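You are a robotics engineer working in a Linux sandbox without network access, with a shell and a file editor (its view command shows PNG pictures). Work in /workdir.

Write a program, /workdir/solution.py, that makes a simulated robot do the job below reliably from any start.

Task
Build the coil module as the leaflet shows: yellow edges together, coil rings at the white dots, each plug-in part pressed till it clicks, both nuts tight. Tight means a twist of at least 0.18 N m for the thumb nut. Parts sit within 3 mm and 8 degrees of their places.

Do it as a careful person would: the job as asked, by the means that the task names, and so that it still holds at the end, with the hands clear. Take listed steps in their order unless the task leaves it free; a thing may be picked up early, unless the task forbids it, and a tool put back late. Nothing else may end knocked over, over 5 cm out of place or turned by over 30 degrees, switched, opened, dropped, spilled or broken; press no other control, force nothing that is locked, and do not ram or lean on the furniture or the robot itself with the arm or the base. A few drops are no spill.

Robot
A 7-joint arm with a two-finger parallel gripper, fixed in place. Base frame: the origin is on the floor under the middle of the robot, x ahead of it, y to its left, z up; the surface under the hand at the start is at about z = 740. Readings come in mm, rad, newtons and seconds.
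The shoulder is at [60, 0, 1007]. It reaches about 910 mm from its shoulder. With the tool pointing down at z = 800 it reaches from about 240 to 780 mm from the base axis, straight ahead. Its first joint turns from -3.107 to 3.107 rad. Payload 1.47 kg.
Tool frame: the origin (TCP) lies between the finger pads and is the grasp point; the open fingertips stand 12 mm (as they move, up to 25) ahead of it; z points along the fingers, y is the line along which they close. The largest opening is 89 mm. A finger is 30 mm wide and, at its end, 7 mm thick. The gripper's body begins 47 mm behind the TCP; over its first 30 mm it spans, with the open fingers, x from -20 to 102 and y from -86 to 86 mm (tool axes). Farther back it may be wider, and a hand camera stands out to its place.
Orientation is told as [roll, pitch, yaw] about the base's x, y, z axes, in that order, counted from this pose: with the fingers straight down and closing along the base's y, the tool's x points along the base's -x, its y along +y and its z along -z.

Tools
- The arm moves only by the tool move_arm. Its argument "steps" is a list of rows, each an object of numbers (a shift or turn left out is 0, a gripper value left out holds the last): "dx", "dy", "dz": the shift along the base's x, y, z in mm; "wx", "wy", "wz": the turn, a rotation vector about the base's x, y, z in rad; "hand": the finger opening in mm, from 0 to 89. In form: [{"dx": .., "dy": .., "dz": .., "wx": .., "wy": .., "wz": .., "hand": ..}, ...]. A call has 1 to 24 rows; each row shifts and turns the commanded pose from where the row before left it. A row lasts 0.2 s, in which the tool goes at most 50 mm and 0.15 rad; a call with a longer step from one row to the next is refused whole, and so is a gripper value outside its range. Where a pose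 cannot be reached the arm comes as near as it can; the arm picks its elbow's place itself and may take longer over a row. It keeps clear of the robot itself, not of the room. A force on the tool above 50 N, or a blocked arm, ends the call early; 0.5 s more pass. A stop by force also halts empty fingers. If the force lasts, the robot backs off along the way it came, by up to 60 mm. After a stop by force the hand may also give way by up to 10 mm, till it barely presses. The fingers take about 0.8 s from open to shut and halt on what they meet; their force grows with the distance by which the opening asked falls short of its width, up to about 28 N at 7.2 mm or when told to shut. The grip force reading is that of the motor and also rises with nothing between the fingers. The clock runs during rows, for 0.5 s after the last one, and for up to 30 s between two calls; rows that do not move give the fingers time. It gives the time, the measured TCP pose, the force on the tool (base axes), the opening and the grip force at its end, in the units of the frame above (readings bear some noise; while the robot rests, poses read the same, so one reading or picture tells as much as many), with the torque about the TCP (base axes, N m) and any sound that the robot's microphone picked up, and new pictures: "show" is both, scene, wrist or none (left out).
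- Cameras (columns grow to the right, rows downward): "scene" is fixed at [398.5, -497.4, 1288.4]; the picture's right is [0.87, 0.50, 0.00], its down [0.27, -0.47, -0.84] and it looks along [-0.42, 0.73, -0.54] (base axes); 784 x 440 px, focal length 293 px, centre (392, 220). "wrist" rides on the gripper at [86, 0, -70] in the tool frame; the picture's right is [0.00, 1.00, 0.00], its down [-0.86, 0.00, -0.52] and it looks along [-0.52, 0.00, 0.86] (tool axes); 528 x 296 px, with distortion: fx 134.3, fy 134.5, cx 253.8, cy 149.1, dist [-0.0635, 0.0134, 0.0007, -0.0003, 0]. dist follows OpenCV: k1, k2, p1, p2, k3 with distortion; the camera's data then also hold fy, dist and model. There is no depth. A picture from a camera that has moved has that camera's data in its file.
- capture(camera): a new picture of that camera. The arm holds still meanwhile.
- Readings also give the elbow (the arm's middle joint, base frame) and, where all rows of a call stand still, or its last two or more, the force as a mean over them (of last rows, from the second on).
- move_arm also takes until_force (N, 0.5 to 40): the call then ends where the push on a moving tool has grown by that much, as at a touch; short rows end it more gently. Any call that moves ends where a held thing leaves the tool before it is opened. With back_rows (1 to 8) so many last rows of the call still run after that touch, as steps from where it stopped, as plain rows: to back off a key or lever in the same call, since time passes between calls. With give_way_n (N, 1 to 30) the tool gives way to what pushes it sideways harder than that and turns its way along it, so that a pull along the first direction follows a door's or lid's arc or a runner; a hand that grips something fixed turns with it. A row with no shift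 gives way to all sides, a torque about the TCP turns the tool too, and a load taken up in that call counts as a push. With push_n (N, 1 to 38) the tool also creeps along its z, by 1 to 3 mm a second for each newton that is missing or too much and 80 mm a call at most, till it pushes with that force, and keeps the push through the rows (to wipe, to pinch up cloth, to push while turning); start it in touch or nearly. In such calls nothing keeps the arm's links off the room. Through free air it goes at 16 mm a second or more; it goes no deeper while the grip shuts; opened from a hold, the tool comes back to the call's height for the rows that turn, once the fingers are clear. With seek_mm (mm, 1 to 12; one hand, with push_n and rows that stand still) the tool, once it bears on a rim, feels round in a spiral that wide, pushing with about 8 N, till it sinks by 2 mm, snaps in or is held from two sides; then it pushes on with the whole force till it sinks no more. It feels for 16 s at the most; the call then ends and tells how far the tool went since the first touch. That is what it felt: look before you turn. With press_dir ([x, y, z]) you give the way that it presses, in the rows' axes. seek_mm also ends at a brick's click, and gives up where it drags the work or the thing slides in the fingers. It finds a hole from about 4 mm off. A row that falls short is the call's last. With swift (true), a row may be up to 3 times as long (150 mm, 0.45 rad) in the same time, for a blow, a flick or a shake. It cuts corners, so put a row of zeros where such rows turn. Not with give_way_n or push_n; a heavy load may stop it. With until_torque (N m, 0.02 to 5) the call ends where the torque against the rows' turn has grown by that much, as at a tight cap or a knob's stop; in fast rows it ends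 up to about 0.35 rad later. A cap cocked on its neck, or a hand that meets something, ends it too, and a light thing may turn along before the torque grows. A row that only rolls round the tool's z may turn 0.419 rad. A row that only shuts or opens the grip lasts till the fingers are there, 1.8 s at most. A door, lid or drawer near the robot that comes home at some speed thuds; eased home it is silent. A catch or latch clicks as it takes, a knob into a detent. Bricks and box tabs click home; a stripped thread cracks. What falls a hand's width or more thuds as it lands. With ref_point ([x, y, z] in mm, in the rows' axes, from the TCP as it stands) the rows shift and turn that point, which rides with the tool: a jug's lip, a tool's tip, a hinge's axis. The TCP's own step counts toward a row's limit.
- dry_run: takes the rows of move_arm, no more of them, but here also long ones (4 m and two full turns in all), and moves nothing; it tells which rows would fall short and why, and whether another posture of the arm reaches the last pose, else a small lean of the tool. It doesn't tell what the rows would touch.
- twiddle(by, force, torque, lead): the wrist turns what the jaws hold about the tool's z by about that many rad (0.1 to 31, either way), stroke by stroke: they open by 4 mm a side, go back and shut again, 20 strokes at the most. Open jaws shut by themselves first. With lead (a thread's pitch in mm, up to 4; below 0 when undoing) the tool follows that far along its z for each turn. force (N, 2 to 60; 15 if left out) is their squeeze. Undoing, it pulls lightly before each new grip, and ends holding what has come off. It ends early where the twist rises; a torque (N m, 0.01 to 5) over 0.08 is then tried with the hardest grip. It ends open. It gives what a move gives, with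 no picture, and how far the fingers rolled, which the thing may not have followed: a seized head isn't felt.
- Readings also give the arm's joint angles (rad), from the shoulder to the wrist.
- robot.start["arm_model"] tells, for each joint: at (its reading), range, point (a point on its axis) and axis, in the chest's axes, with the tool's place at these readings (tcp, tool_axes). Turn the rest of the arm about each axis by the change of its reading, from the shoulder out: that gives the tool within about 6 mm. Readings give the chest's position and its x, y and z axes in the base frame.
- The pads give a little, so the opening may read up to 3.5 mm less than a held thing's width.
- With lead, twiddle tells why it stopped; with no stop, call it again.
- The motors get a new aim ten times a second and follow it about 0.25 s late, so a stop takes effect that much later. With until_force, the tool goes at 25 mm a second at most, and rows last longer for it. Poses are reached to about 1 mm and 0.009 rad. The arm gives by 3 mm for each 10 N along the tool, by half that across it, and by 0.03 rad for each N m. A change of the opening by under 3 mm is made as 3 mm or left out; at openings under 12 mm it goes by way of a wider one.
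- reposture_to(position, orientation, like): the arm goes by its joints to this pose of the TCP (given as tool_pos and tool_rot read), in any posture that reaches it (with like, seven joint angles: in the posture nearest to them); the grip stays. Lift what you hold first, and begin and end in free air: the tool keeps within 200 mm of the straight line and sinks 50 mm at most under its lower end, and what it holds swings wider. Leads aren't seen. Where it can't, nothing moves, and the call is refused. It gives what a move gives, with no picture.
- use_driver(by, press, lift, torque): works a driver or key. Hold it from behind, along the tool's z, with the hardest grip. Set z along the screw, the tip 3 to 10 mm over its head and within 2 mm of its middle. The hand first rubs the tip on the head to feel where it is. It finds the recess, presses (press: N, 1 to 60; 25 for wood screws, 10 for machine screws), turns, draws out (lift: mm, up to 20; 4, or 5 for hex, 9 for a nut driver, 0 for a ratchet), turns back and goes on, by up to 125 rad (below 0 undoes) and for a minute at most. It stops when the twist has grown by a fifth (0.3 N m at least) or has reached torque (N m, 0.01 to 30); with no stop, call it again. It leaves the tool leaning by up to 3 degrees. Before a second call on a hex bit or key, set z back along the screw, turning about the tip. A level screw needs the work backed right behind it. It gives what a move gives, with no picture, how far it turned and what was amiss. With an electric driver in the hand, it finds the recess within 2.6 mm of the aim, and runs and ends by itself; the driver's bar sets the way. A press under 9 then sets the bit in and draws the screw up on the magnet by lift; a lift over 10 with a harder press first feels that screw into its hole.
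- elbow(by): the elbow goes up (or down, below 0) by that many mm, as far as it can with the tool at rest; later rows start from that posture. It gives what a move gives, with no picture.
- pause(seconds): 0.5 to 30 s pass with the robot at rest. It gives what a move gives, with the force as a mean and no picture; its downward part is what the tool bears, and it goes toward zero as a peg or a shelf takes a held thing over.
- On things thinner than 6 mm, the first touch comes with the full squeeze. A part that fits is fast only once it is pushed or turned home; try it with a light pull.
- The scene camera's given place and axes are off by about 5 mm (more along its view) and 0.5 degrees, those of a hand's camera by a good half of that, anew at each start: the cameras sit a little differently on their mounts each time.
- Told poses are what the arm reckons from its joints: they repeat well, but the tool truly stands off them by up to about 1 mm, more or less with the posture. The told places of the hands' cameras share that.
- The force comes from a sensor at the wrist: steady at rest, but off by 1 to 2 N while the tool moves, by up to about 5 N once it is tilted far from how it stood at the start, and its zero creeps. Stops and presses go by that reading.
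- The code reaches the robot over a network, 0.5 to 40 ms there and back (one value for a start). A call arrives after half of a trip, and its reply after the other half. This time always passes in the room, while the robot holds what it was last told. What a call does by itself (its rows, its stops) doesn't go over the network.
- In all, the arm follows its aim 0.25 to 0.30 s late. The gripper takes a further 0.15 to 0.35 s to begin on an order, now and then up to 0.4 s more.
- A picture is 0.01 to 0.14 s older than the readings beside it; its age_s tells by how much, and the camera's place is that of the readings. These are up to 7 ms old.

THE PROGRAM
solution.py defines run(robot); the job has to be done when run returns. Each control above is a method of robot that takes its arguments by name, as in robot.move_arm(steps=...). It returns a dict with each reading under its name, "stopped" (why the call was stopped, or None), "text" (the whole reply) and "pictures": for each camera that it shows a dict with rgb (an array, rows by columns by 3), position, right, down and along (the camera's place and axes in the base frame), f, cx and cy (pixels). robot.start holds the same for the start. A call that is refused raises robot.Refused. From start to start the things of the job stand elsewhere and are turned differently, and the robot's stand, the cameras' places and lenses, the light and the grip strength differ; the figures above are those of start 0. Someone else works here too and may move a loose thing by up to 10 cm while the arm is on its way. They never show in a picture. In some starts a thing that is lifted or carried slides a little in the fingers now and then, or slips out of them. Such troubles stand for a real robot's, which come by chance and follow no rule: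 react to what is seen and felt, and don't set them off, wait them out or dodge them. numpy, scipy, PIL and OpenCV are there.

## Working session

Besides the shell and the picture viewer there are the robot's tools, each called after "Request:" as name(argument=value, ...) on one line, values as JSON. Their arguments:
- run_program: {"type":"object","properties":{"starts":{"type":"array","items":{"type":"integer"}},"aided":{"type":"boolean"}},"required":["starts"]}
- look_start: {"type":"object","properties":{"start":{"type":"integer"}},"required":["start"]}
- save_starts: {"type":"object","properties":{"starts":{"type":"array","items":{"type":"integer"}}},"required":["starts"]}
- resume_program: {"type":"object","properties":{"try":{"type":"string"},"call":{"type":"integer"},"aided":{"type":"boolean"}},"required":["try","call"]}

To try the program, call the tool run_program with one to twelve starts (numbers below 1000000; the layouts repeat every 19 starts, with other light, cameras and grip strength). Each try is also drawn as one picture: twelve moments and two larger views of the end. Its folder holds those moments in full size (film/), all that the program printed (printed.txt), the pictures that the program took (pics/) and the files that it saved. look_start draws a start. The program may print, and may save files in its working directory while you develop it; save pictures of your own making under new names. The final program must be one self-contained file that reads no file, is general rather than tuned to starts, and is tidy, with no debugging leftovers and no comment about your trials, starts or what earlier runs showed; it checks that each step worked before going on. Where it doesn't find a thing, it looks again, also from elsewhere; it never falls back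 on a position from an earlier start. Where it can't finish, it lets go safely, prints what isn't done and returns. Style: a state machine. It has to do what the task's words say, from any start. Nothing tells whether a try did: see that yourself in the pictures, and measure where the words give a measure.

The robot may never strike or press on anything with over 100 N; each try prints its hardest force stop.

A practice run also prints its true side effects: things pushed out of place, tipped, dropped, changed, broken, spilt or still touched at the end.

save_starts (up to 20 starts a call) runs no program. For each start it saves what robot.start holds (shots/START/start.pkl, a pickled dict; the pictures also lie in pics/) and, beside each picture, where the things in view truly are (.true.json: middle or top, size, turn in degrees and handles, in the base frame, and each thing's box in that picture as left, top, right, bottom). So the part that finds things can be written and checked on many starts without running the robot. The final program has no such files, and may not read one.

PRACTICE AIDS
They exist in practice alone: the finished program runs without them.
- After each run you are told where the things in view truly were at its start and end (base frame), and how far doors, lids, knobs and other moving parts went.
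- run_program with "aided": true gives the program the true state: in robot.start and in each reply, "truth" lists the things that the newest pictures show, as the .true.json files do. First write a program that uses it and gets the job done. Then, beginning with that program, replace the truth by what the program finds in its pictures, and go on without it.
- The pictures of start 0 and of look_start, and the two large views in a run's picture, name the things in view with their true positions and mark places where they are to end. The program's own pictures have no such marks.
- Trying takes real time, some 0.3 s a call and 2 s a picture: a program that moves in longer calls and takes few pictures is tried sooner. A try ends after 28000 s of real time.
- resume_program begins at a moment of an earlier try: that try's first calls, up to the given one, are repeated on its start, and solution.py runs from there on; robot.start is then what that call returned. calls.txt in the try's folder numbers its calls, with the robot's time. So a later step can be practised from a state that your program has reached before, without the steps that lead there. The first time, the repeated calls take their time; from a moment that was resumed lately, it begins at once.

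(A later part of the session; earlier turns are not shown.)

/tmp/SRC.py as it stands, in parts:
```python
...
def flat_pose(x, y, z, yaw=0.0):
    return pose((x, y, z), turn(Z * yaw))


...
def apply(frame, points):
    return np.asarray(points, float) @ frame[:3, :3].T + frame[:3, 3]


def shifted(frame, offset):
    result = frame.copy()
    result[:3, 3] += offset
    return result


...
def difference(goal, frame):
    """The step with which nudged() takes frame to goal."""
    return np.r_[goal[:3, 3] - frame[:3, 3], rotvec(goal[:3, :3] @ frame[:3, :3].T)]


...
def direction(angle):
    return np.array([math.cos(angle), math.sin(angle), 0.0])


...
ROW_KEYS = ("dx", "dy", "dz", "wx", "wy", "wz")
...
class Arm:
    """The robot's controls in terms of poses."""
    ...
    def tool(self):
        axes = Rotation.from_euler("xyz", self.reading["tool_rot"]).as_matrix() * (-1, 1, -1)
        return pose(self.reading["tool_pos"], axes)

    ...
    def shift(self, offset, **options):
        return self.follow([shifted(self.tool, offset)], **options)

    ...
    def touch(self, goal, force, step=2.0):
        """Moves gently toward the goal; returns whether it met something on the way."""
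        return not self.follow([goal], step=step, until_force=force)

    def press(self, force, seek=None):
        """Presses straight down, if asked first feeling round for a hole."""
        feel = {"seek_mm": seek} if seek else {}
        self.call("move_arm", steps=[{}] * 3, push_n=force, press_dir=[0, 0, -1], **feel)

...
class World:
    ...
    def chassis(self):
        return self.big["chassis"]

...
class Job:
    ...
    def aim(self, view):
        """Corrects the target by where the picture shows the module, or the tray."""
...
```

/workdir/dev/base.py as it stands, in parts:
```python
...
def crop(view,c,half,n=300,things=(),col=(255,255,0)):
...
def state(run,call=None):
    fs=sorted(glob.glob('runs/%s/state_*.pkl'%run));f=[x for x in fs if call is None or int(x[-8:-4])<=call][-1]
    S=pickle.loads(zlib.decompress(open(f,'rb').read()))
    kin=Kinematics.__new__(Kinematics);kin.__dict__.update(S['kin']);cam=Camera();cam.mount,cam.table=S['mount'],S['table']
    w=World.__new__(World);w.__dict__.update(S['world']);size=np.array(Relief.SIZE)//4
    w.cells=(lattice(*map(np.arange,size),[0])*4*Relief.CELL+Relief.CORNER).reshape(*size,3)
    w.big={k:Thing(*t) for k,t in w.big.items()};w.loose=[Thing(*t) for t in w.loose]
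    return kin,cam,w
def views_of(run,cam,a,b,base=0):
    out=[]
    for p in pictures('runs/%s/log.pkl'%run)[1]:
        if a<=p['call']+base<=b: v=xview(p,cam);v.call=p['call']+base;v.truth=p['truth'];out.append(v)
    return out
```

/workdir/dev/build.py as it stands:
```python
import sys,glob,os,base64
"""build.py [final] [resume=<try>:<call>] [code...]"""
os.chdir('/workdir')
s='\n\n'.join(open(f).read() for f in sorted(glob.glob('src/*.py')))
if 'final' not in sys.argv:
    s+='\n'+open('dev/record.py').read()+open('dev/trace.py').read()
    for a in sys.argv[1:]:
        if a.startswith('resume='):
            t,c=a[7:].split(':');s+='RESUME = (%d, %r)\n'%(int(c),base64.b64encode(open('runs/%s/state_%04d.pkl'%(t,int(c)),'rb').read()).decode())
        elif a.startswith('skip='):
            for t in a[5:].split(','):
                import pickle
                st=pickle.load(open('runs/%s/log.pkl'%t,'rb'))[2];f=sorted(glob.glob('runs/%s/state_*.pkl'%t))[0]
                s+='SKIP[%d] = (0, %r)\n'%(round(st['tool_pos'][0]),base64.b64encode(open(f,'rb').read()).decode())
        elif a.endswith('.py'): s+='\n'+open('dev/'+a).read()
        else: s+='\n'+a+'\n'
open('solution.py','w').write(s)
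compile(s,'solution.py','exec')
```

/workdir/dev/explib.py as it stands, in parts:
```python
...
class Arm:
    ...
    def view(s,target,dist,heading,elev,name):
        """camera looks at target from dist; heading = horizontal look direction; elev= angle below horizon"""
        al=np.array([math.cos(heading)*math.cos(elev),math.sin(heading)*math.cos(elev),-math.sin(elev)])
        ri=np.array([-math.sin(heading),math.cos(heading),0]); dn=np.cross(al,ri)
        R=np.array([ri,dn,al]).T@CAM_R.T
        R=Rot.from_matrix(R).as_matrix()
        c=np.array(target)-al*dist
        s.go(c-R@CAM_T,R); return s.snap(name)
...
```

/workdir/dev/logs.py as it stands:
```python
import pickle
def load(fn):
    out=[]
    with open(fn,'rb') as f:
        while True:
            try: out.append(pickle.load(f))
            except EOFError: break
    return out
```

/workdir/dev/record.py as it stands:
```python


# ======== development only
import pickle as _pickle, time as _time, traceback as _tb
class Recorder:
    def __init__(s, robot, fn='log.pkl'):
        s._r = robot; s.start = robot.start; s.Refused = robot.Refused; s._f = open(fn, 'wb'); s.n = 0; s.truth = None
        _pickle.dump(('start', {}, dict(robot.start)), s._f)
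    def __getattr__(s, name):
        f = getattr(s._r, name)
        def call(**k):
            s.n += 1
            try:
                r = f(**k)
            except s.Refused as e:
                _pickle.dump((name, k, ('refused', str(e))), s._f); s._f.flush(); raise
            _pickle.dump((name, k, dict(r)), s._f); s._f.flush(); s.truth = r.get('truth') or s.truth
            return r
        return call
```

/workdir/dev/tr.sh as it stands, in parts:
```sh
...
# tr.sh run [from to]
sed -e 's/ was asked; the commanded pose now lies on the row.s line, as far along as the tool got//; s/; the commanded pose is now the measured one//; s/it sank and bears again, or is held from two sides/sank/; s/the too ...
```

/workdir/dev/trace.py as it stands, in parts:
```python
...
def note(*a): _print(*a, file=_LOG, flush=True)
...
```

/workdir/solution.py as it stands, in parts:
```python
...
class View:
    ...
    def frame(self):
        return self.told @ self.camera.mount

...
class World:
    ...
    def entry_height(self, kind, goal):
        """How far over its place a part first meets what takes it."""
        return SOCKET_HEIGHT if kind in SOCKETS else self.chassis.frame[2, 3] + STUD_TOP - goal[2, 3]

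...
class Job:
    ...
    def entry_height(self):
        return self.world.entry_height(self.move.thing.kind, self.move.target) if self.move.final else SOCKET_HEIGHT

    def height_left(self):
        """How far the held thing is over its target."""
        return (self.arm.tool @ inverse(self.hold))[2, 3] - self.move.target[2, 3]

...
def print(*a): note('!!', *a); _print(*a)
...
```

```bash
cd /workdir; n=$(grep -n "try_again: the coil" runs/027_start31/trace.txt | cut -d: -f1); sed -n "$((n-42)),$((n+3))p" runs/027_start31/trace.txt | sed -e 's/ was asked; the commanded pose now lies on the row.s line, as far along as the tool got//; s/; the commanded pose is now the measured one//' | grep -v "module by" | cut -c1-170; cat src/d_view.py
```

```text
      539 19.0 F[-0.6  1.  -0.2] gap 18.7 left -0.9 off [-0.3 -0.2]   
[540 t=1040 r=1583] plan
    FIT coil w7 o19/19 lean 0>0 c0.8 hold [19.   0.  65.2]
[540 t=1040 r=1584] pick
      551 {'until_force': 6} F[-0.5  0.3 -0.2] gap 18.7   
      552 0.0 F[-0.4  0.3 -0.3] gap 6.5   
[553 t=1063 r=1606] carry
      in_hand [ 2.8 -0.   3.6] [0.  6.9 0. ]
[561 t=1075 r=1628] plug
      563 {'until_force': 3} F[-0.1  0.5  0. ] gap 6.5 left 5.1 off [ 0.5 -0.1]  #7: touch 
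      564 {'push_n': 24, 'seek_mm': 4} F[-0.6 -0.2  0.7] gap 6.5 left -4.4 off [-7.5 -2.6]  #3: it sank and bears again, or is held from two sides the tool went since the
      565 {'push_n': 32} F[-0.4 -1.5 21.3] gap 6.8 left -6.0 off [-3.2  1.9]   
[565 t=1092 r=1679] draw_out
[584 t=1109 r=1716] try_again
[585 t=1110 r=1718] carry
      in_hand [-2.7 -0.  -4.4] [-0.  -4.5 -0. ]
[593 t=1118 r=1738] plug
      595 {'until_force': 3} F[-0.4  0.2  0. ] gap 6.5 left 7.5 off [ 0.3 -0.3]  #6: touch 
      596 {'push_n': 24, 'seek_mm': 4} F[-0.9 -0.3  0.3] gap 6.5 left -2.6 off [-0.8 -9.9]  #3: it sank and bears again, or is held from two sides the tool went since the
      597 {'push_n': 32} F[ 0.5  0.4 18.5] gap 6.5 left -5.2 off [ 4.8 -4.9]   
[597 t=1133 r=1773] draw_out
[618 t=1151 r=1810] try_again
[619 t=1152 r=1813] carry
      in_hand [-1.8 -0.  -6.8] [-0.  -3.3  0. ]
[625 t=1159 r=1827] plug
      627 {'until_force': 3} F[-0.6  0.4  0.4] gap 6.5 left 2.6 off [ 0.4 -0. ]  #8: touch 
      628 {'push_n': 24, 'seek_mm': 4} F[0.9 1.2 7.7] gap 6.5 left -2.6 off [ 1.5 -3.5]   the tool went since the first touch: [0.8, -3.7, -5.1]
      629 {'push_n': 32} F[ 4.4  4.8 16.9] gap 6.5 left -8.8 off [6.4 1.5]   
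[629 t=1181 r=1890] draw_out
[648 t=1197 r=1931] press_anew
      649 19.0 F[-0.7  0.4 -0.4] gap 18.7 left -9.6 off [ 3.9 -0.2]   
      651 0.0 F[-0.4  0.5 -0.2] gap 0.0 left 2.3 off [ 0.6 -0.4]   
      652 {'push_n': 20} F[-0.5  0.5 -0.2] gap 0.0 left -15.7 off [1.  0.1]   
      653 {'push_n': 34} F[-4.6 -4.4 19.8] gap 0.0 left -19.2 off [2.7 3.2]   
[653 t=1203 r=1941] draw_out
[668 t=1216 r=1965] try_again
!! try_again: the coil does not go in
[669 t=1218 r=1966] recover
      670 19.0 F[-0.7  0.3 -0.5] gap 18.7   
[671 t=1220 r=1969] inspect
# ---------------------------------------------------------------- pictures

TABLE_COLOUR = np.array([0.72, 1.0, 1.16], np.float32)
# hue, its tolerance (degrees) and the least saturation of each bright paint
HUES = {"blue": (200, 30, 0.14), "green": (105, 35, 0.05), "yellow": (30, 22, 0.08),
        "orange": (-9, 20, 0.14), "red": (-42, 22, 0.12)}


def sample(image, pixels, method=cv2.INTER_LINEAR):
    """The image's values at any array of pixel positions; zero outside, and at most one for an image of bytes."""
    flat = pixels.reshape(-1, 2).astype(np.float32)
    padded = np.zeros((len(flat) // 4096 + 1, 4096 if len(flat) >= 4096 else len(flat) + 1, 2), np.float32)
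    padded.reshape(-1, 2)[:len(flat)] = flat
    values = cv2.remap(image, padded, None, method) / np.float32(255 if image.dtype == np.uint8 else 1)
    return values.reshape((-1,) + image.shape[2:])[:len(flat)].reshape(pixels.shape[:-1] + image.shape[2:])


class Camera:
    """What is learnt about a camera: how it truly sits on its mount, how it shows the table."""

    def __init__(self):
        self.mount = np.eye(4)
        self.table = TABLE_COLOUR * 130

    def meter(self, image):
        red, green, blue = np.moveaxis(image, 2, 0)
        table = (blue > 1.38 * red) & (blue < 2.0 * red) & (green > 1.2 * red) & (blue > 1.07 * green) & (green > 50)
        if table.sum() > 1500:
            self.table = np.median(image[table & (blue >= np.percentile(blue[table], 35))], 0)
        return self.table


class View:
    """A picture, freed of distortion, with its camera's pose."""

    def __init__(self, picture, camera, last_row=np.inf):
        raw = np.asarray(picture["rgb"], np.float32)
        lens = np.array([[picture["f"], 0, picture["cx"]], [0, picture.get("fy", picture["f"]), picture["cy"]], Z])
        self.lens = lens + np.outer((20, 12, 0), Z)
        bend = np.array(picture.get("dist", np.zeros(5)), float)
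        size = raw.shape[1] + 40, raw.shape[0] + 24
        source = cv2.initUndistortRectifyMap(lens, bend, None, self.lens, size, cv2.CV_32FC2)[0]
        self.image = np.maximum(cv2.remap(raw, source, None, cv2.INTER_CUBIC), 0)
        self.within = ((source > 1) & (source < np.array(raw.shape[1::-1]) - 2)).all(2) * np.uint8(255)
        self.within[[0, -1]] = self.within[:, [0, -1]] = 0
        self.clear = self.within * (source[..., 1] < last_row)
        axes = np.array([picture["right"], picture["down"], picture["along"]]).T
        self.told = pose(picture["position"], Rotation.from_matrix(axes).as_matrix())
        self.camera, self.table = camera, camera.meter(raw)
        self._layers = {}

    @property
    def frame(self):
        return self.told @ self.camera.mount

    @property
    def eye(self):
        return self.frame[:3, 3]

    @property
    def matrix(self):
        return self.lens @ inverse(self.frame)[:3]

    def project(self, points):
        matrix = self.matrix.astype(points.dtype)
        scaled = points @ matrix[:, :3].T + matrix[:, 3]
        return np.clip(scaled[..., :2] / np.maximum(scaled[..., 2:], 1e-3), -3000, 3000)

    def cover(self, pieces):
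        """Marks what convex pieces (base frame) hide as not to be used."""
        for corners in pieces:
            hull = cv2.convexHull(np.round(self.project(corners)).astype(np.int32))
            cv2.fillConvexPoly(self.clear, hull, 0)
            cv2.polylines(self.clear, [hull], True, 0, 2)

    def paints(self):
        """For each paint, how much each pixel looks like it."""
        colour = cv2.GaussianBlur(self.image, (0, 0), 0.5) * (TABLE_COLOUR / self.table) + 0.04
        red, green, blue = np.moveaxis(colour / colour.sum(2, keepdims=True), 2, 0)
        warm, leafy = red - blue + 0.03, 2 * green - red - blue - 0.03
        light, strength = np.log(colour.max(2)), np.hypot(warm, leafy)
        hue = np.degrees(np.arctan2(leafy, warm))
        dull = ramp(strength, 0.11, 0.06)
        paints = {name: ramp(np.abs((hue - middle + 180) % 360 - 180), width, width / 2)
                  * ramp(strength, least, least + 0.1) * ramp(light, -1.8, -1.2)
                  for name, (middle, width, least) in HUES.items()}
        paints["table"] = ramp(np.hypot(warm + 0.13, 1.4 * (leafy - 0.01)), 0.075, 0.04) * ramp(light, -0.9, -0.5)
        paints["grey"] = dull * ramp(light, -1.1, -0.6)
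        paints["dark"] = ramp(strength, 0.2, 0.1) * ramp(light, -0.25, -0.7)
        paints["black"] = ramp(strength, 0.3, 0.15) * ramp(light, -0.8, -1.5)
        paints["white"] = ramp(strength, 0.2, 0.12) * ramp(warm, -0.025, 0.015) * ramp(light, -0.7, -0.3)
        return (np.array([paints[name] for name in PAINTS]) * 255.9).astype(np.uint8)

    def grain(self):
        """The edges' strength times the cosine and sine of twice their direction."""
        across, down = (cv2.Scharr(self.image, -1, *order) / 16 for order in ((1, 0), (0, 1)))
        grain = np.array([(down ** 2 - across ** 2).sum(2), -2 * (across * down).sum(2)])
        power = (across ** 2 + down ** 2).sum(2)
        return grain / (0.6 * power + 0.8 * cv2.GaussianBlur(power, (0, 0), 1.3) + 20 ** 2)

    def layers(self, blur):
        """The paints and the grain, blurred and in 75ths, in one flat array."""
        if blur not in self._layers:
            layers = [cv2.GaussianBlur(layer, (0, 0), blur) for layer in (*self.paints / np.float32(255), *self.grain())]
            self._layers[blur] = np.round(np.array(layers) * 75).astype(np.int8).ravel()
        return self._layers[blur]

    def agreement(self, shape, frames, blur):
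        """How well the shape at each frame explains the picture, and the share of it that is in view."""
        rotations, count = frames[:, :3, :3], shape.probe_count
        sight = unit(self.eye - rotations @ shape.middle - frames[:, :3, 3])
        probes, paints = shape.sketches(np.einsum("nji,nj->ni", rotations, sight))
        matrices = (self.matrix @ frames).astype(np.float32)
        scaled = matrices[:, :, :3] @ probes.transpose(0, 2, 1) + matrices[:, :, 3:]
        column, row = (scaled[:, axis] / np.maximum(scaled[:, 2], 1) for axis in (0, 1))
        height, width = self.clear.shape
        index = (np.clip(row[:, :4 * count] + 0.5, 0, height - 1).astype(np.int32) * width
                 + np.clip(column[:, :4 * count] + 0.5, 0, width - 1).astype(np.int32))
        layers, clear = self.layers(blur), self.clear.ravel()[index] > 0
        painted = layers[index[:, :2 * count] + paints * self.clear.size]
        across, down = (along[:, 4 * count:] - along[:, 2 * count:4 * count] for along in (column, row))
        cosine, sine = (layers[index[:, 2 * count:] + (len(PAINTS) + k) * self.clear.size] for k in (0, 1))
        lined = (cosine * (across ** 2 - down ** 2) + 2 * across * down * sine) / (across ** 2 + down ** 2 + 1e-6)
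        values = (np.c_[painted, lined] * clear).reshape(len(frames), 4, count).sum(2) / 75
        shares = values / (clear.reshape(len(frames), 4, count).sum(2) + 0.1 * count)
        return shares @ (0.5, -0.45, 0.3 + 0.15 * blur, 0.3 + 0.15 * blur), clear.mean(1)


class Edges:
    """A thing's outline matched to the nearest edges of one picture."""

    def __init__(self, thing, view, reach, others=()):
        shape, eye = thing.shape, view.eye
        pixel_mm = np.linalg.norm(eye - thing.centre) / view.lens[0, 0]
        points, along, _ = shape.outline(apply(inverse(thing.frame), eye), pixel_mm * max(1.5, shape.radius / 40))
        points, along = apply(thing.frame, points), along @ thing.frame[:3, :3].T
        seen = sample(view.clear, view.project(points)) > 0.99
        for other in others:
            seen[seen] = ~other.hides(points[seen], eye)
        self.points = points[seen]
        pixels = view.project(self.points)
        slopes = np.stack([view.project(self.points + 0.1 * axis) - pixels for axis in (X, Y, Z)], -1) * 10
        tangents = unit(np.einsum("nij,nj->ni", slopes, along[seen]))
        normals = tangents[:, ::-1] * (1, -1)
        self.slopes = np.einsum("ni,nij->nj", normals, slopes)
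        steps = np.arange(-math.ceil(2 * reach + 3), math.ceil(2 * reach + 3) + 1) / 2
        line = pixels[:, None] + steps[:, None] * normals[:, None]
        profile = sum(sample(view.image, line + side * tangents[:, None], cv2.INTER_CUBIC)
                      for side in (-0.8, 0, 0.8)) / 3
        rise = np.linalg.norm(profile[:, 2:] - profile[:, :-2], axis=2)
        before, here, after = rise[:, :-2], rise[:, 1:-1], rise[:, 2:]
        merit = ((here >= before) & (here > after)) * here / (here + 25) * np.exp(-(steps[2:-2] / reach) ** 2)
        pick = np.arange(len(merit)), merit.argmax(1)
        curve = np.minimum(before[pick] - 2 * here[pick] + after[pick], -1e-6)
        self.misses = steps[2:-2][pick[1]] + np.clip(0.25 * (before[pick] - after[pick]) / curve, -0.5, 0.5)
        contrast = (merit[pick] > 0) * here[pick] ** 2 / (here[pick] ** 2 + 12 ** 2)
        self.weights = contrast / (1 + (self.misses / (0.3 * reach)) ** 2)

    def rows(self, origin):
        """How the misses shrink as the thing is nudged about the origin."""
        return np.c_[self.slopes, np.cross(self.points - origin, self.slopes)]
```

```bash
cd /workdir; sed -n 1,125p src/g_search.py; cat src/e_hand.py
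```

```text
# ---------------------------------------------------------------- finding things in pictures

# the paint by which a loose thing is spotted, and where on the thing that paint centres
MARKS = {"coil": ("black", (RING_X, 0, 52.5)), "capacitor": ("blue", (0, 0, 24)), "relay": ("orange", (0, 0, 21)),
         "terminal": ("green", (0, 0, 14)), "fuse": ("red", (0, 0, 19)), "nut": ("yellow", (0, 0, 9)),
         "sleeve": ("white", (0, 0, 38)), "cover": ("dark", (0, 0, 18)), "board": ("dark", (0, 0, 18)),
         **{kind: ("grey", (0, 0, 10)) for kind in ("chassis", "rack", "tray", "holder", "board rest", "cover rest")},
         "leaflet foot": ("grey", (0, 0, 15))}
FREE, FLAT = np.ones(6), np.array([1.0, 1, 0, 0, 0, 1])


def tumbles(tilts, spins, step):
    """Rotations with the given tilts of a thing's z axis and spins about it, at all headings."""
    return Rotation.from_euler("ZXZ", lattice(np.arange(0, 360, step), tilts, spins), degrees=True).as_matrix()


UPRIGHT = tumbles([0], [0], 10)
ANY_WAY_UP = np.r_[UPRIGHT, tumbles([20, 45, 135, 180], np.arange(0, 360, 30), 30),
                   tumbles([70, 84, 96, 110], [0, 22, -22, 50, -50, 90, -90, 130, -130, 158, -158, 180], 12)]
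ASKEW = Rotation.from_euler("ZXY", lattice(np.arange(0, 360, 6), *[np.arange(-30, 31, 10)] * 2), degrees=True).as_matrix()
ANY_AXIS = np.r_[tumbles([0, 180], [0], 360), tumbles([20, 40, 60, 75, 90, 105, 120, 140, 160], [0], 12)]


def nearness(views, points, mask="clear"):
    """For each view and point, how much the view has to say about it."""
    offsets = (points - view.eye.astype(points.dtype) for view in views)
    merits = np.array([sample(getattr(view, mask), view.project(points)) / np.sqrt(np.einsum("ij,ij->i", offset, offset))
                       for view, offset in zip(views, offsets)])
    return merits * (merits > np.minimum(0.7 * merits.max(0), 1 / 370))


def rate(shape, frames, views, blur):
    """How well the shape at each of the frames explains the views."""
    merits = nearness(views, frames[:, :3, :3] @ shape.middle + frames[:, :3, 3], "within")
    total, weight = np.zeros(len(frames)), 0.25 * merits.max(0) + 1e-9
    for view, merit in zip(views, merits):
        chosen = np.nonzero(merit)[0]
        for part in (chosen[k:k + 1000] for k in range(0, len(chosen), 1000)):
            score, seen = view.agreement(shape, frames[part], blur)
            total[part] += score * seen * merit[part]
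            weight[part] += seen * merit[part]
    return total / weight


def grounded(shape, frames, highest):
    """The frames, raised or lowered till the shape's foot is between the table and that height over it."""
    foot = (frames[:, 2, :3] @ shape.extremes.T).min(1) + frames[:, 2, 3] - TABLE_Z
    frames[:, 2, 3] += np.clip(foot, -0.5, highest) - foot
    return frames


def improve(kind, frame, views, freedom, scale=4.0, highest=20):
    """The best pose near a rough one, found by ever finer random trials."""
    shape, random = SHAPES[kind], np.random.default_rng(1)
    spread = np.diag(np.repeat((scale, 1.3 * scale / shape.radius), 3) * freedom)
    for blur in (2, 2, 2, 0.8, 0.8, 0.8, 0.8):
        steps = np.r_[np.zeros((1, 6)), random.normal(size=(50 if freedom is FLAT else 130, 6)) @ spread]
        rotations = turns(steps[:, 3:]) @ frame[:3, :3]
        trials = poses(apply(frame, shape.middle) + steps[:, :3] - rotations @ shape.middle, rotations)
        scores = rate(shape, grounded(shape, trials, highest), views, blur)
        best = np.argsort(-scores)[:len(steps) // 10]
        frame = nudged(frame @ pose(shape.middle), steps[best].mean(0)) @ pose(-shape.middle)
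        frame = grounded(shape, frame[None], highest)[0]
        values, vectors = np.linalg.eigh(0.6 * np.cov(steps[best].T) + 0.35 * spread.T @ spread)
        spread = (vectors * np.sqrt(np.maximum(values, 0))).T
    return Thing(kind, frame, rate(shape, frame[None], views, 0.8)[0])


def best_guesses(kind, frames, views, freedom, count, highest=20):
    """The `count` most promising and distinct of many guessed poses, each improved; best first."""
    shape = SHAPES[kind]
    scores = rate(shape, grounded(shape, frames, highest), views, 2)
    marks = shape.middle + np.outer((-1, 1), Z) * shape.radius if kind in ROUND else shape.corners[[0, -1]]
    marks = frames[:, :3, :3] @ marks.T + frames[:, :3, 3:]
    found = []
    least = max(0.1, 0.7 * scores.max(initial=0))
    while len(found) < count and scores.max(initial=0) > least:
        best = scores.argmax()
        found.append(improve(kind, frames[best], views, freedom, highest=highest))
        scores[np.abs(marks - marks[best]).max((1, 2)) < max(8, 0.3 * shape.radius)] = 0
    return sorted(found, key=lambda thing: -thing.score)


def votes(views, points, paint, merits=None):
    """How much the views agree that there is that paint at each point."""
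    merits = nearness(views, points) if merits is None else merits
    total = np.zeros(len(points))
    for view, merit in zip(views, merits):
        seen = np.nonzero(merit)[0]
        total[seen] += merit[seen] * sample(view.paints[PAINTS.index(paint)], view.project(points[seen]))
    return total / (merits.sum(0) + 0.1 * merits.max(0) + 1e-9) * ((merits > 0).sum(0) > 1)


class Space:
    """A block of the room over the table, in which the views are searched for patches of paint."""

    STEP = 3.5

    def __init__(self, views, frame, half_width, half_depth, possible, height):
        axes = [np.arange(-half_width, half_width, self.STEP), np.arange(-half_depth, half_depth, self.STEP),
                np.arange(3, height, self.STEP)]
        self.views, self.size = views, [len(axis) for axis in axes]
        self.points = apply(frame, lattice(*axes)).astype(np.float32)
        self.open = np.nonzero(possible(self.points))[0]
        for view in views:
            table = cv2.erode(view.paints[0] & view.clear, np.ones((5, 5)))
            self.open = self.open[sample(table, view.project(self.points[self.open])) < 0.9]
        self.merits = nearness(views, self.points[self.open])

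    def patches(self, paint, count, known=()):
        """The middles of the clearest patches of that paint that are not on known things."""
        vote = np.zeros(len(self.points), np.float32)
        vote[self.open] = votes(self.views, self.points[self.open], paint, self.merits) ** 2
        vote[vote < 0.15] = 0
        whole = vote.copy()
        for thing in known:
            near = np.nonzero(vote)[0]
            near = near[np.linalg.norm(self.points[near] - thing.centre, axis=1) < thing.shape.radius + 5]
            vote[near[thing.distance(self.points[near]) < 5]] = 0
        vote = ndimage.gaussian_filter(vote.reshape(self.size), 1.4, mode="constant", truncate=2.5)
        vote -= 1.3 * ndimage.uniform_filter(whole.reshape(self.size), 15, mode="constant")
        peaks = np.nonzero(((vote == ndimage.maximum_filter(vote, 5)) & (vote > 0.04)).ravel())[0]
        return self.points[peaks[np.argsort(-vote.ravel()[peaks])[:count]]].astype(float)


# ---------------------------------------------------------------- the hand's room

def fingertip(gap):
    """How far the fingertips stand ahead of the TCP."""
    return math.sqrt(55.0 ** 2 - (gap / 2 - 9) ** 2) - 29.5


def hand_boxes(gap, narrowest=None):
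    """Lower and upper corners (tool frame) of boxes round the hand while it closes from `gap`."""
    half, inner = gap / 2, (gap if narrowest is None else narrowest) / 2
    near, far = sorted((fingertip(gap), fingertip(2 * inner)))
    finger = [((-15, inner, near - 14), (15, half + 6.5, far)),
              ((-15, inner, near - 36), (15, half + 12.5, far - 14)),
              ((-16, inner, near - 47), (16, half + 19, far - 36)),
              ((-16, inner, near - 55), (16, half + 26, far - 47)),
              ((-17, inner, near - 62), (17, half + 33, far - 55)),
              ((-17, 0, -95), (17, 54.5 + 0.72 * half, far - 62))]
    finger += [((low[0], -high[1], low[2]), (high[0], -low[1], high[2])) for low, high in finger]
    body = [((-21, -48, -77), (27, 48, -47)), ((-38, -53, -150), (38, 53, -77)),
            ((70, -18, -108), (112, 18, -65)), ((30, -14, -150), (100, 14, -92))]
    return np.array(finger + body, float).transpose(1, 0, 2)


def box_corners(low, high):
    picks = np.array(list(itertools.product((0, 1), repeat=3)))
    return low[:, None] + picks * (high - low)[:, None]


def box_points(low, high, spacing):
    """Points all over the faces of boxes."""
    points = []
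    for first, last in zip(low, high):
        grid = lattice(*[np.linspace(a, b, math.ceil((b - a) / spacing) + 1) for a, b in zip(first, last)])
        points.append(grid[((grid == first) | (grid == last)).any(1)])
    return np.concatenate(points)


@functools.cache
def hand_points(gap, narrowest=None):
    """Points on the fingertips, on the fingers' upper parts and on the body."""
    low, high = hand_boxes(gap, narrowest)
    groups = ([0, 1, 6, 7], 3.0), ([2, 3, 4, 8, 9, 10], 6.0), ([5, 11, 12, 13, 14, 15], 14.0)
    return [box_points(low[group], high[group], spacing) for group, spacing in groups]


def hand_margins(gap, narrowest, margin):
    """The hand's points in groups, each with the room it needs beside it and under it."""
    return zip(hand_points(gap, narrowest), (margin, margin + 1.5, 10), (1.0 + margin / 4, 3.0, 8.0))
```

```bash
cd /workdir; ls runs/027_start24 | grep -v state_; ls runs; nproc; free -g | head -2; ls old
```

```text
calls.txt
film
film.png
log.pkl
pics
printed.txt
solution.py
trace.txt
002_start1
003_start0
004_start0
005_start0
006_start0
007_start0
007_start1
007_start2
007_start3
007_start4
007_start5
007_start6
007_start7
008_start7
009_start0
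009_start1
009_start2
009_start3
009_start4
009_start5
009_start6
009_start8
009_start9
010_start10
010_start11
010_start12
010_start13
010_start14
010_start15
010_start16
010_start17
010_start18
011_start11
012_start11
013_start11
014_start11
015_start0
015_start11
015_start16
015_start7
016_start1
016_start12
016_start13
016_start18
016_start2
016_start3
016_start4
016_start5
017_start11
018_start0
018_start11
018_start2
018_start3
019_start0
019_start11
019_start2
019_start3
020_start0
020_start11
020_start2
020_start3
021_start10
021_start6
021_start8
021_start9
022_start10
022_start6
022_start8
022_start9
023_start1
023_start15
023_start16
023_start7
024_start19
024_start25
024_start28
024_start29
025_start29
026_start21
026_start22
026_start23
026_start47
027_start24
027_start30
027_start31
027_start48
2
               total        used        free      shared  buff/cache   available
Mem:               3           0           3           0           0           3
src1
src_022
src_023
src_024
src_1424
```

```bash
cd /workdir/dev; cat > replay.py <<'EOF'
"""replay.py run : re-runs the try's own program on its logged replies, dumping the in_hand inputs"""
import sys,os,pickle,tempfile
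sys.path.insert(0,'/workdir/dev')
from logs import load
run=sys.argv[1];L=load('/workdir/runs/%s/log.pkl'%run)
os.chdir(tempfile.mkdtemp())
G={'__name__':'sol'};exec(compile(open('/workdir/runs/%s/solution.py'%run).read(),'sol','exec'),G)
class Stop(BaseException): pass
class R:
    class Refused(Exception): pass
    start=L[0][2];n=0
    def __getattr__(s,name):
        def f(**k):
            s.n+=1
            if s.n>=len(L) or L[s.n][0]!=name: print(run,'diverged',s.n);raise Stop
            r=L[s.n][2]
            if isinstance(r,tuple): raise s.Refused(r[1])
            return r
        return f
r=R();job=G['Job'](r);out=[];ih=G['in_hand'];G['print']=lambda *a:None
def spy(move,hold,tool,view,others):
    res=ih(move,hold,tool,view,others)
    out.append(dict(run=run,call=r.n,kind=move.thing.kind,width=move.pinch.width,final=move.final,slotted=move.slotted,hold=hold,tool=tool,pic=L[r.n][2]['pictures']['wrist'],gap=job.arm.gap,
        mount=job.arm.camera.mount.copy(),table=view.table,others=[(t.kind,t.frame.copy()) for t in others],res=res,attempts=job.attempts,target=move.target.copy(),after=[]))
    return res
G['in_hand']=spy
look=job.arm.look
def look2():
    v=look()
    if job.hold is not None and out and out[-1]['call']>r.n-8 and 'pic2' not in out[-1] and sys._getframe(1).f_code.co_name=='carry' and out[-1].get('seen'): out[-1].update(pic2=L[r.n][2]['pictures']['wrist'],tool2=job.arm.tool)
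    return v
def look3():
    v=look()
    if job.hold is not None and out and out[-1]['call']>r.n-6 and 'pic2' not in out[-1] and job.height_left()<job.entry_height()+12: out[-1].update(pic2=L[r.n][2]['pictures']['wrist'],tool2=job.arm.tool)
    return v
job.arm.look=look3
call=job.arm.call
def call2(c,**k):
    x=call(c,**k)
    if job.hold is not None and out and ('until_force' in k or 'push_n' in k): out[-1]['after'].append((k.get('push_n'),job.arm.tool,job.move.target.copy(),job.arm.reading.get('heard'),job.arm.reading['stopped']))
    return x
job.arm.call=call2
try: job.run(job.survey)
except Stop: pass
pickle.dump(out,open('/workdir/dev/ih_%s.pkl'%run,'wb'));print(run,r.n,len(L),len(out))
EOF
export OMP_NUM_THREADS=1; (for r in 027_start24 027_start31 027_start48 026_start23 027_start30 026_start21 026_start22 026_start47; do echo $r; done | xargs -P2 -n1 python replay.py > /tmp/replay.log 2>&1 &) ; sleep 5; cd ..; ls runs/027_start48/film runs/027_start48/pics | head -20
```

```text
runs/027_start48/film:
00_0s.png
01_50s.png
02_128s.png
03_205s.png
04_343s.png
05_481s.png
06_743s.png
07_980s.png
08_1205s.png
09_1486s.png
10_1742s.png
11_2097s.png

runs/027_start48/pics:
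000_scene.json
000_scene.png
000_wrist.json
000_wrist.png
006_wrist.json
```

```bash
cd /workdir/dev; export OMP_NUM_THREADS=1; cat > x.py <<'EOF'
from base import *
kin,cam,w=state('027_start48',964)
V=views_of('027_start48',cam,955,1025)
print([v.call for v in V])
ch=w.chassis.frame
ims=[]
for v in V:
    if v.call in (964,984,986,994,1014,1016,1024):
        for x in (-124,124):
            p=apply(ch,(x,0,97))
            if np.linalg.norm(p-v.eye)<260: ims.append(crop(v,p,40,400));print(v.call,x)
mont_=np.concatenate([np.concatenate((ims+[ims[0]*0]*8)[k:k+4],1) for k in (0,4)],0)
cv2.imwrite('v/a.png',mont_[...,::-1])
EOF
python x.py; cat ../mont.py | head -20
```

```text
[956, 964, 968, 970, 972, 974, 978, 985, 987, 994, 998, 1000, 1002, 1004, 1008, 1015, 1017, 1024]
964 -124
964 124
994 -124
994 124
1024 124
import sys
from PIL import Image, ImageDraw
def mont(files,out,cols=2,scale=1,labels=None):
    ims=[Image.open(f).convert('RGB') if isinstance(f,str) else Image.fromarray(f) for f in files]
    ims=[i.resize((int(i.width*scale),int(i.height*scale)),Image.BICUBIC) for i in ims]
    w=max(i.width for i in ims);h=max(i.height for i in ims)
    rows=(len(ims)+cols-1)//cols
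    M=Image.new('RGB',(w*cols,h*rows))
    for k,i in enumerate(ims):
        M.paste(i,((k%cols)*w,(k//cols)*h))
        l=labels[k] if labels else (files[k] if isinstance(files[k],str) else str(k))
        ImageDraw.Draw(M).text(((k%cols)*w+3,(k//cols)*h+3),str(l)[-40:],fill=(255,255,0))
    M.save(out)
if __name__=='__main__':
    mont(sys.argv[4:],sys.argv[1],int(sys.argv[2]),float(sys.argv[3]))
```

View /workdir/v/a.png

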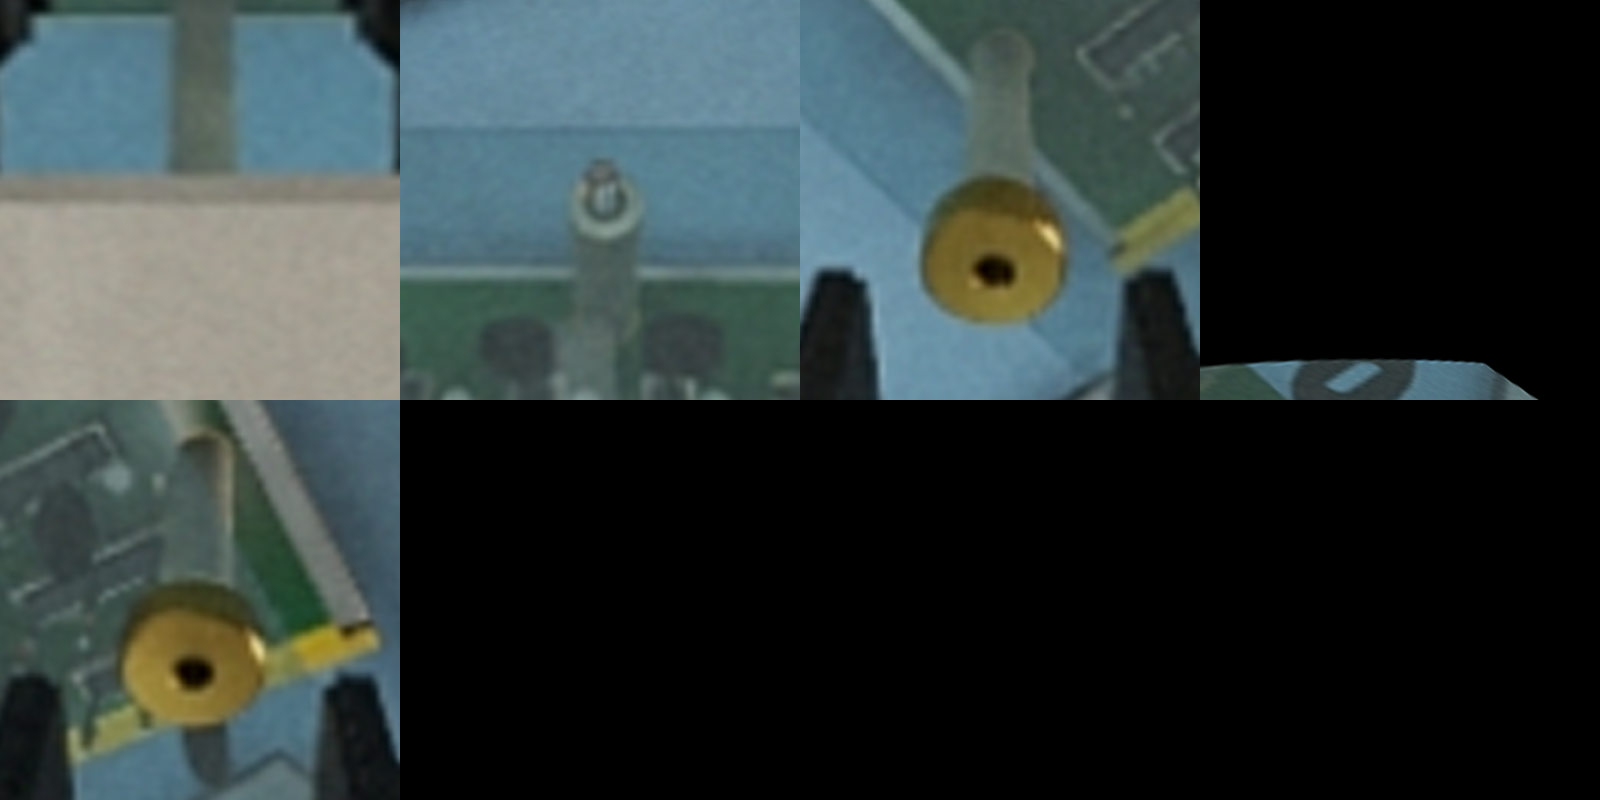

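```bash
cd /workdir; cat > dev/tcover.py <<'EOF'
def SETUP(job):
    job.steps = [s for s in job.steps if s[0] in ('board', 'sleeve', 'cover')]
    thread = job.thread
    arm = job.arm
    def circle(force, radius, yaw=0.0, loops=2, **k):
        n = 8 * loops
        spots = [np.zeros(6), *(np.r_[radius * direction(a), 0, 0, yaw * math.sin(a * 0.5 + 0.3)] for a in np.arange(n + 1) * math.pi / 4), np.zeros(6)]
        Arm.call(arm, "move_arm", steps=[dict(zip(ROW_KEYS, s)) for s in np.diff(spots, axis=0).tolist()], push_n=force, press_dir=[0, 0, -1], **k)
    V = {'r1.8': lambda: circle(5, 1.8), 'r3f3': lambda: circle(3, 3.0), 'r2.5yaw': lambda: circle(4, 2.5, 0.02), 'r1.8f2': lambda: circle(2, 1.8)}
    def th():
        if job.move.thing.kind != 'cover': return thread()
        goal = job.move.target @ job.hold
        for _ in range(4):
            arm.touch(shifted(goal, -6 * Z), 5, 4.0)
            if job.height_left() < 8: break
            arm.press(8, seek=4)
        note('READY')
        rng = np.random.default_rng(int(abs(arm.tool[0, 3])))
        for trial in range(7):
            d = rng.normal(size=3) * (1.3, 1.3, 0.008)
            for name, f in V.items():
                Arm.call(arm, "move_arm", steps=[{'dz': 8.0}])
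                g = job.move.target @ flat_pose(d[0], d[1], 0, d[2]) @ job.hold
                Arm.call(arm, "move_arm", steps=[dict(zip(ROW_KEYS, difference(shifted(g, 8.5 * Z), arm.tool).tolist()))])
                Arm.call(arm, "move_arm", steps=[{'dz': -3.5}] * 4, until_force=5)
                a = job.height_left(); f(); b = job.height_left()
                note('TRIAL %s %-8s %.1f -> %.1f' % (d * (1, 1, 57), name, a, b), np.array(arm.reading['contact_force']), arm.reading['stopped'] or '')
            arm.shift(8 * Z)
            v = arm.look(); job.aim(v)
            note('   truth', [(t['name'], t.get('centre')) for t in arm.robot.truth if t['name'] in ('guard cover', 'module chassis')])
        raise _Halt
    th.__name__ = 'thread'
    job.thread = th
EOF
python dev/build.py tcover.py "LIMIT=30"; cat /tmp/replay.log
```

```text
(no output)
```

Request:
run_program(starts=[48,21], aided=true)

```text
start 48: the program ran to its end; ended at 570 s after 326 calls; force stops 0; side effects: cm cover is still touched; picture: runs/028_start48/film.png
truly, at the start (base frame, mm): module chassis middle [398.0, 479.0, 796.0], turned -49.0 degrees; circuit board middle [99.0, 761.0, 776.0], turned -39.0 degrees; spacer sleeve middle [190.0, 426.0, 788.0], turned -37.0 degrees; spacer sleeve middle [334.0, 319.0, 788.0], turned -37.0 degrees; guard cover middle [748.0, 380.0, 771.0], turned 51.0 degrees; plug-in coil middle [-24.0, 638.0, 783.0], turned -45.0 degrees; plug-in coil middle [-37.0, 552.0, 747.0], turned -44.0 degrees; plug-in coil middle [42.0, 500.0, 747.0], turned 28.0 degrees; plug-in coil middle [102.0, 447.0, 750.0], turned -15.0 degrees; plug-in coil middle [10.0, 672.0, 783.0], turned -45.0 degrees; plug-in coil middle [54.0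, 628.0, 783.0], turned -45.0 degrees; plug-in coil middle [79.0, 566.0, 783.0], turned 156.0 degrees; plug-in coil middle [142.0, 540.0, 783.0], turned -45.0 degrees; capacitor middle [383.0, 130.0, 749.0], turned 40.0 degrees; capacitor middle [454.0, 69.0, 749.0], turned -108.0 degrees; relay middle [361.0, 206.0, 753.0], turned -26.0 degrees
truly, at the end (base frame, mm): module chassis middle [398.0, 478.0, 796.0], turned -49.0 degrees; circuit board middle [397.0, 478.0, 776.0], turned -49.0 degrees; spacer sleeve middle [479.0, 385.0, 799.0], turned -15.0 degrees; spacer sleeve middle [316.0, 572.0, 799.0], turned -15.0 degrees; guard cover middle [397.0, 476.0, 858.0], turned -49.0 degrees; plug-in coil middle [-24.0, 638.0, 783.0], turned -45.0 degrees; plug-in coil middle [-37.0, 552.0, 747.0], turned -44.0 degrees; plug-in coil middle [42.0, 500.0, 747.0], turned 28.0 degrees; plug-in coil middle [102.0, 447.0, 750.0], turned -15.0 degrees; plug-in coil middle [10.0, 672.0, 783.0], turned -45.0 degrees; plug-in coil middle [54.0, 628.0, 783.0], turned -45.0 degrees; plug-in coil middle [79.0, 566.0, 783.0], turned 156.0 degrees; plug-in coil middle [142.0, 540.0, 783.0], turned -45.0 degrees; capacitor middle [383.0, 130.0, 749.0], turned 40.0 degrees; capacitor middle [454.0, 69.0, 749.0], turned -108.0 degrees; relay middle [361.0, 206.0, 753.0], turned -26.0 degrees

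start 21: the program ran to its end; ended at 619 s after 345 calls; force stops 0; side effects: cm cover is still touched; picture: runs/028_start21/film.png
truly, at the start (base frame, mm): module chassis middle [448.0, 444.0, 796.0], turned -41.0 degrees; circuit board middle [244.0, 767.0, 774.0], turned 163.0 degrees; spacer sleeve middle [262.0, 353.0, 788.0], turned -45.0 degrees; spacer sleeve middle [389.0, 226.0, 788.0], turned -45.0 degrees; guard cover middle [802.0, 230.0, 770.0], turned 12.0 degrees; plug-in coil middle [-4.0, 548.0, 747.0], turned -169.0 degrees; plug-in coil middle [91.0, 523.0, 783.0], turned -45.0 degrees; plug-in coil middle [61.0, 450.0, 747.0], turned -29.0 degrees; plug-in coil middle [155.0, 355.0, 747.0], turned -96.0 degrees; plug-in coil middle [81.0, 601.0, 783.0], turned -45.0 degrees; plug-in coil middle [125.0, 557.0, 783.0], turned -45.0 degrees; plug-in coil middle [168.0, 513.0, 783.0], turned -45.0 degrees; plug-in coil middle [247.0, 428.0, 753.0], turned -123.0 degrees; capacitor middle [511.0, 18.0, 749.0], turned 127.0 degrees; capacitor middle [303.0, 396.0, 749.0], turned 165.0 degrees; relay middle [574.0, 78.0, 756.0], turned -144.0 degrees
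truly, at the end (base frame, mm): module chassis middle [448.0, 445.0, 796.0], turned -40.0 degrees; circuit board middle [448.0, 444.0, 776.0], turned -41.0 degrees; spacer sleeve middle [543.0, 364.0, 799.0], turned -1.0 degrees; spacer sleeve middle [354.0, 525.0, 799.0], turned 27.0 degrees; guard cover middle [449.0, 445.0, 859.0], turned -40.0 degrees; plug-in coil middle [-4.0, 548.0, 747.0], turned -169.0 degrees; plug-in coil middle [91.0, 523.0, 783.0], turned -45.0 degrees; plug-in coil middle [61.0, 450.0, 747.0], turned -29.0 degrees; plug-in coil middle [155.0, 355.0, 747.0], turned -96.0 degrees; plug-in coil middle [81.0, 601.0, 783.0], turned -45.0 degrees; plug-in coil middle [125.0, 557.0, 783.0], turned -45.0 degrees; plug-in coil middle [168.0, 513.0, 783.0], turned -45.0 degrees; plug-in coil middle [247.0, 428.0, 753.0], turned -123.0 degrees; capacitor middle [511.0, 18.0, 749.0], turned 127.0 degrees; capacitor middle [303.0, 396.0, 749.0], turned 165.0 degrees; relay middle [574.0, 78.0, 756.0], turned -144.0 degrees
```

```bash
cd /workdir; cat /tmp/replay.log; for s in 48 21; do sed -n '/FIT cover/,$p' runs/028_start$s/trace.txt | grep "TRIAL\|left\|truth \[" | cut -c1-130; done
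```

```text
027_start24 600 601 16
027_start31 1360 1361 40
027_start48 1025 1026 31
026_start23 1103 1104 34
027_start30 1030 1031 32
026_start21 1013 1014 31
026_start22 1054 1055 30
026_start47 1171 1172 36
      200 {'until_force': 5} F[-0.8 -0.9 -0.2] gap 16.1 left 3.1 off [0.6 0.7]  #8: touch was asked; the commanded pose now lies o
TRIAL [-0.8  0.3  0.1] r1.8     1.0 -> 1.0 [-1.2 -1.7  3.8] 
TRIAL [-0.8  0.3  0.1] r3f3     0.9 -> 0.9 [ 0.3 -0.5  1.9] 
TRIAL [-0.8  0.3  0.1] r2.5yaw  0.8 -> 0.8 [ 0.  -0.2  2.2] 
TRIAL [-0.8  0.3  0.1] r1.8f2   0.8 -> 0.9 [-0.3 -0.4  1.4] 
   truth [('module chassis', [398.0, 479.0, 796.0]), ('guard cover', [398.0, 478.0, 857.0])]
TRIAL [ 0.6 -1.1  0.4] r1.8     3.4 -> 3.3 [-2.2  0.6  3.7] 
TRIAL [ 0.6 -1.1  0.4] r3f3     3.3 -> 0.7 [-0.7  1.2  2.8] 
TRIAL [ 0.6 -1.1  0.4] r2.5yaw  3.3 -> 3.1 [-1.3  1.8  3.2] 
TRIAL [ 0.6 -1.1  0.4] r1.8f2   3.3 -> 3.2 [-2.2  2.6  0.9] 
   truth [('module chassis', [398.0, 478.0, 796.0]), ('guard cover', [399.0, 477.0, 859.0])]
TRIAL [-0.8  1.5  0.5] r1.8     9.6 -> 6.1 [-2.6 -3.4  1.6] 
TRIAL [-0.8  1.5  0.5] r3f3     9.7 -> 3.8 [-2.  -2.6  0.8] 
TRIAL [-0.8  1.5  0.5] r2.5yaw  8.9 -> 1.8 [-2.7 -3.4  2.6] 
TRIAL [-0.8  1.5  0.5] r1.8f2   2.7 -> 1.9 [-3.8 -3.4 -0.1] 
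   truth [('module chassis', [398.0, 478.0, 796.0]), ('guard cover', [399.0, 479.0, 858.0])]
TRIAL [ 2.3  0.8 -0.3] r1.8     9.6 -> 3.0 [-3.6 -0.2  4.2] 
TRIAL [ 2.3  0.8 -0.3] r3f3     5.0 -> 0.4 [-0.9 -1.1  2.3] 
TRIAL [ 2.3  0.8 -0.3] r2.5yaw  2.9 -> 2.9 [-4.3  0.6  3.1] 
TRIAL [ 2.3  0.8 -0.3] r1.8f2   8.3 -> 0.6 [-1.4 -0.7 -0.1] 
   truth [('module chassis', [398.0, 478.0, 796.0]), ('guard cover', [399.0, 478.0, 857.0])]
TRIAL [-0.8 -0.1 -0.2] r1.8     0.7 -> 0.7 [-0.8 -1.5  3.5] 
TRIAL [-0.8 -0.1 -0.2] r3f3     0.6 -> 0.7 [-0.3 -1.1  2.2] 
TRIAL [-0.8 -0.1 -0.2] r2.5yaw  0.5 -> 0.7 [0.3 0.  2.2] 
TRIAL [-0.8 -0.1 -0.2] r1.8f2   0.7 -> 0.8 [-0.6 -0.5  0. ] 
   truth [('module chassis', [398.0, 478.0, 796.0]), ('guard cover', [397.0, 478.0, 856.0])]
TRIAL [-2.   0.4 -0.2] r1.8     1.9 -> 0.8 [-1.  -2.   3.7] 
TRIAL [-2.   0.4 -0.2] r3f3     0.8 -> 0.6 [-0.6 -1.6  2.2] 
TRIAL [-2.   0.4 -0.2] r2.5yaw  2.0 -> 0.5 [-0.8 -1.1  2.7] 
TRIAL [-2.   0.4 -0.2] r1.8f2   0.7 -> 0.7 [-0.8 -1.1 -0.7] 
   truth [('module chassis', [398.0, 478.0, 796.0]), ('guard cover', [398.0, 479.0, 857.0])]
TRIAL [-0.5 -2.1 -0.1] r1.8     2.2 -> 0.7 [-0.1 -0.1  3.9] 
TRIAL [-0.5 -2.1 -0.1] r3f3     3.1 -> 0.6 [1.4 0.7 3.5] 
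TRIAL [-0.5 -2.1 -0.1] r2.5yaw  6.6 -> 0.7 [2.8 1.7 2.8] 
TRIAL [-0.5 -2.1 -0.1] r1.8f2   3.3 -> 3.1 [3.3 2.7 2.1] 
   truth [('module chassis', [398.0, 478.0, 796.0]), ('guard cover', [397.0, 476.0, 858.0])]
      219 {'until_force': 5} F[-0.1 -1.5  1.1] gap 16.0 left 2.5 off [ 0.3 -0.4]  #8: touch was asked; the commanded pose now lies
TRIAL [-0.1  0.3  0.4] r1.8     3.3 -> 1.1 [-2.4 -3.8  4.2] 
TRIAL [-0.1  0.3  0.4] r3f3     2.1 -> 1.2 [-0.7 -2.5  2.5] 
TRIAL [-0.1  0.3  0.4] r2.5yaw  4.2 -> 1.5 [-1.8 -3.1  3.7] 
TRIAL [-0.1  0.3  0.4] r1.8f2   4.1 -> 2.3 [-1.5 -3.   0.6] 
   truth [('module chassis', [448.0, 444.0, 796.0]), ('guard cover', [449.0, 445.0, 859.0])]
TRIAL [ 1.8  1.4 -0.5] r1.8     16.3 -> 12.5 [-0.1 -0.4  3.4] 
TRIAL [ 1.8  1.4 -0.5] r3f3     9.2 -> 7.3 [-3.5 -2.5  1.5] 
TRIAL [ 1.8  1.4 -0.5] r2.5yaw  9.8 -> 5.5 [-2.5 -2.3  1.7] 
TRIAL [ 1.8  1.4 -0.5] r1.8f2   9.5 -> 7.2 [-4.2 -0.9  1.3] 
   truth [('module chassis', [448.0, 444.0, 796.0]), ('guard cover', [450.0, 445.0, 863.0])]
TRIAL [-0.1 -0.2  0.1] r1.8     2.9 -> 1.2 [ 0.1 -1.3  3.2] 
TRIAL [-0.1 -0.2  0.1] r3f3     3.6 -> 3.6 [ 0.8 -0.6  0.8] 
TRIAL [-0.1 -0.2  0.1] r2.5yaw  1.2 -> 1.1 [-0.4 -0.9  2.9] 
TRIAL [-0.1 -0.2  0.1] r1.8f2   1.4 -> 1.5 [-0.5 -0.8  2.4] 
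   truth [('module chassis', [448.0, 444.0, 796.0]), ('guard cover', [448.0, 444.0, 857.0])]
TRIAL [-1.1  1.5  0.5] r1.8     3.8 -> 3.8 [-1.5 -4.4  3.4] 
TRIAL [-1.1  1.5  0.5] r3f3     5.7 -> 2.5 [-2.1 -4.7  1.1] 
TRIAL [-1.1  1.5  0.5] r2.5yaw  3.6 -> 2.5 [-3.4 -6.2  3.2] 
TRIAL [-1.1  1.5  0.5] r1.8f2   7.2 -> 4.1 [-3.2 -5.7  0.1] 
   truth [('module chassis', [448.0, 445.0, 796.0]), ('guard cover', [448.0, 446.0, 859.0])]
TRIAL [ 0.6 -0.2  0.1] r1.8     16.5 -> 12.3 [-1.  -2.2  2.8] 
TRIAL [ 0.6 -0.2  0.1] r3f3     2.4 -> 1.3 [-0.4 -2.   1. ] 
TRIAL [ 0.6 -0.2  0.1] r2.5yaw  1.1 -> 1.1 [-0.2 -1.4  3.3] 
TRIAL [ 0.6 -0.2  0.1] r1.8f2   2.3 -> 1.0 [ 0.4 -0.7  0.2] 
   truth [('module chassis', [448.0, 445.0, 796.0]), ('guard cover', [448.0, 445.0, 857.0])]
TRIAL [1.1 0.4 0.1] r1.8     3.3 -> 1.0 [-0.1 -1.1  2.9] 
TRIAL [1.1 0.4 0.1] r3f3     1.5 -> 1.0 [-0.8  0.5  1.9] 
TRIAL [1.1 0.4 0.1] r2.5yaw  3.4 -> 1.0 [-2.4 -1.4  2.9] 
TRIAL [1.1 0.4 0.1] r1.8f2   3.5 -> 1.0 [-2.7 -1.2  0.4] 
   truth [('module chassis', [448.0, 445.0, 796.0]), ('guard cover', [449.0, 445.0, 857.0])]
TRIAL [2.1 1.4 0.5] r1.8     14.2 -> 3.3 [-3.8 -2.8  4.2] 
TRIAL [2.1 1.4 0.5] r3f3     8.4 -> 3.4 [-7.1 -3.5  2.4] 
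TRIAL [2.1 1.4 0.5] r2.5yaw  8.9 -> 1.1 [-2.5 -1.5  1.6] 
TRIAL [2.1 1.4 0.5] r1.8f2   3.8 -> 3.4 [-5.  -2.9  0. ] 
   truth [('module chassis', [448.0, 445.0, 796.0]), ('guard cover', [449.0, 445.0, 859.0])]
```

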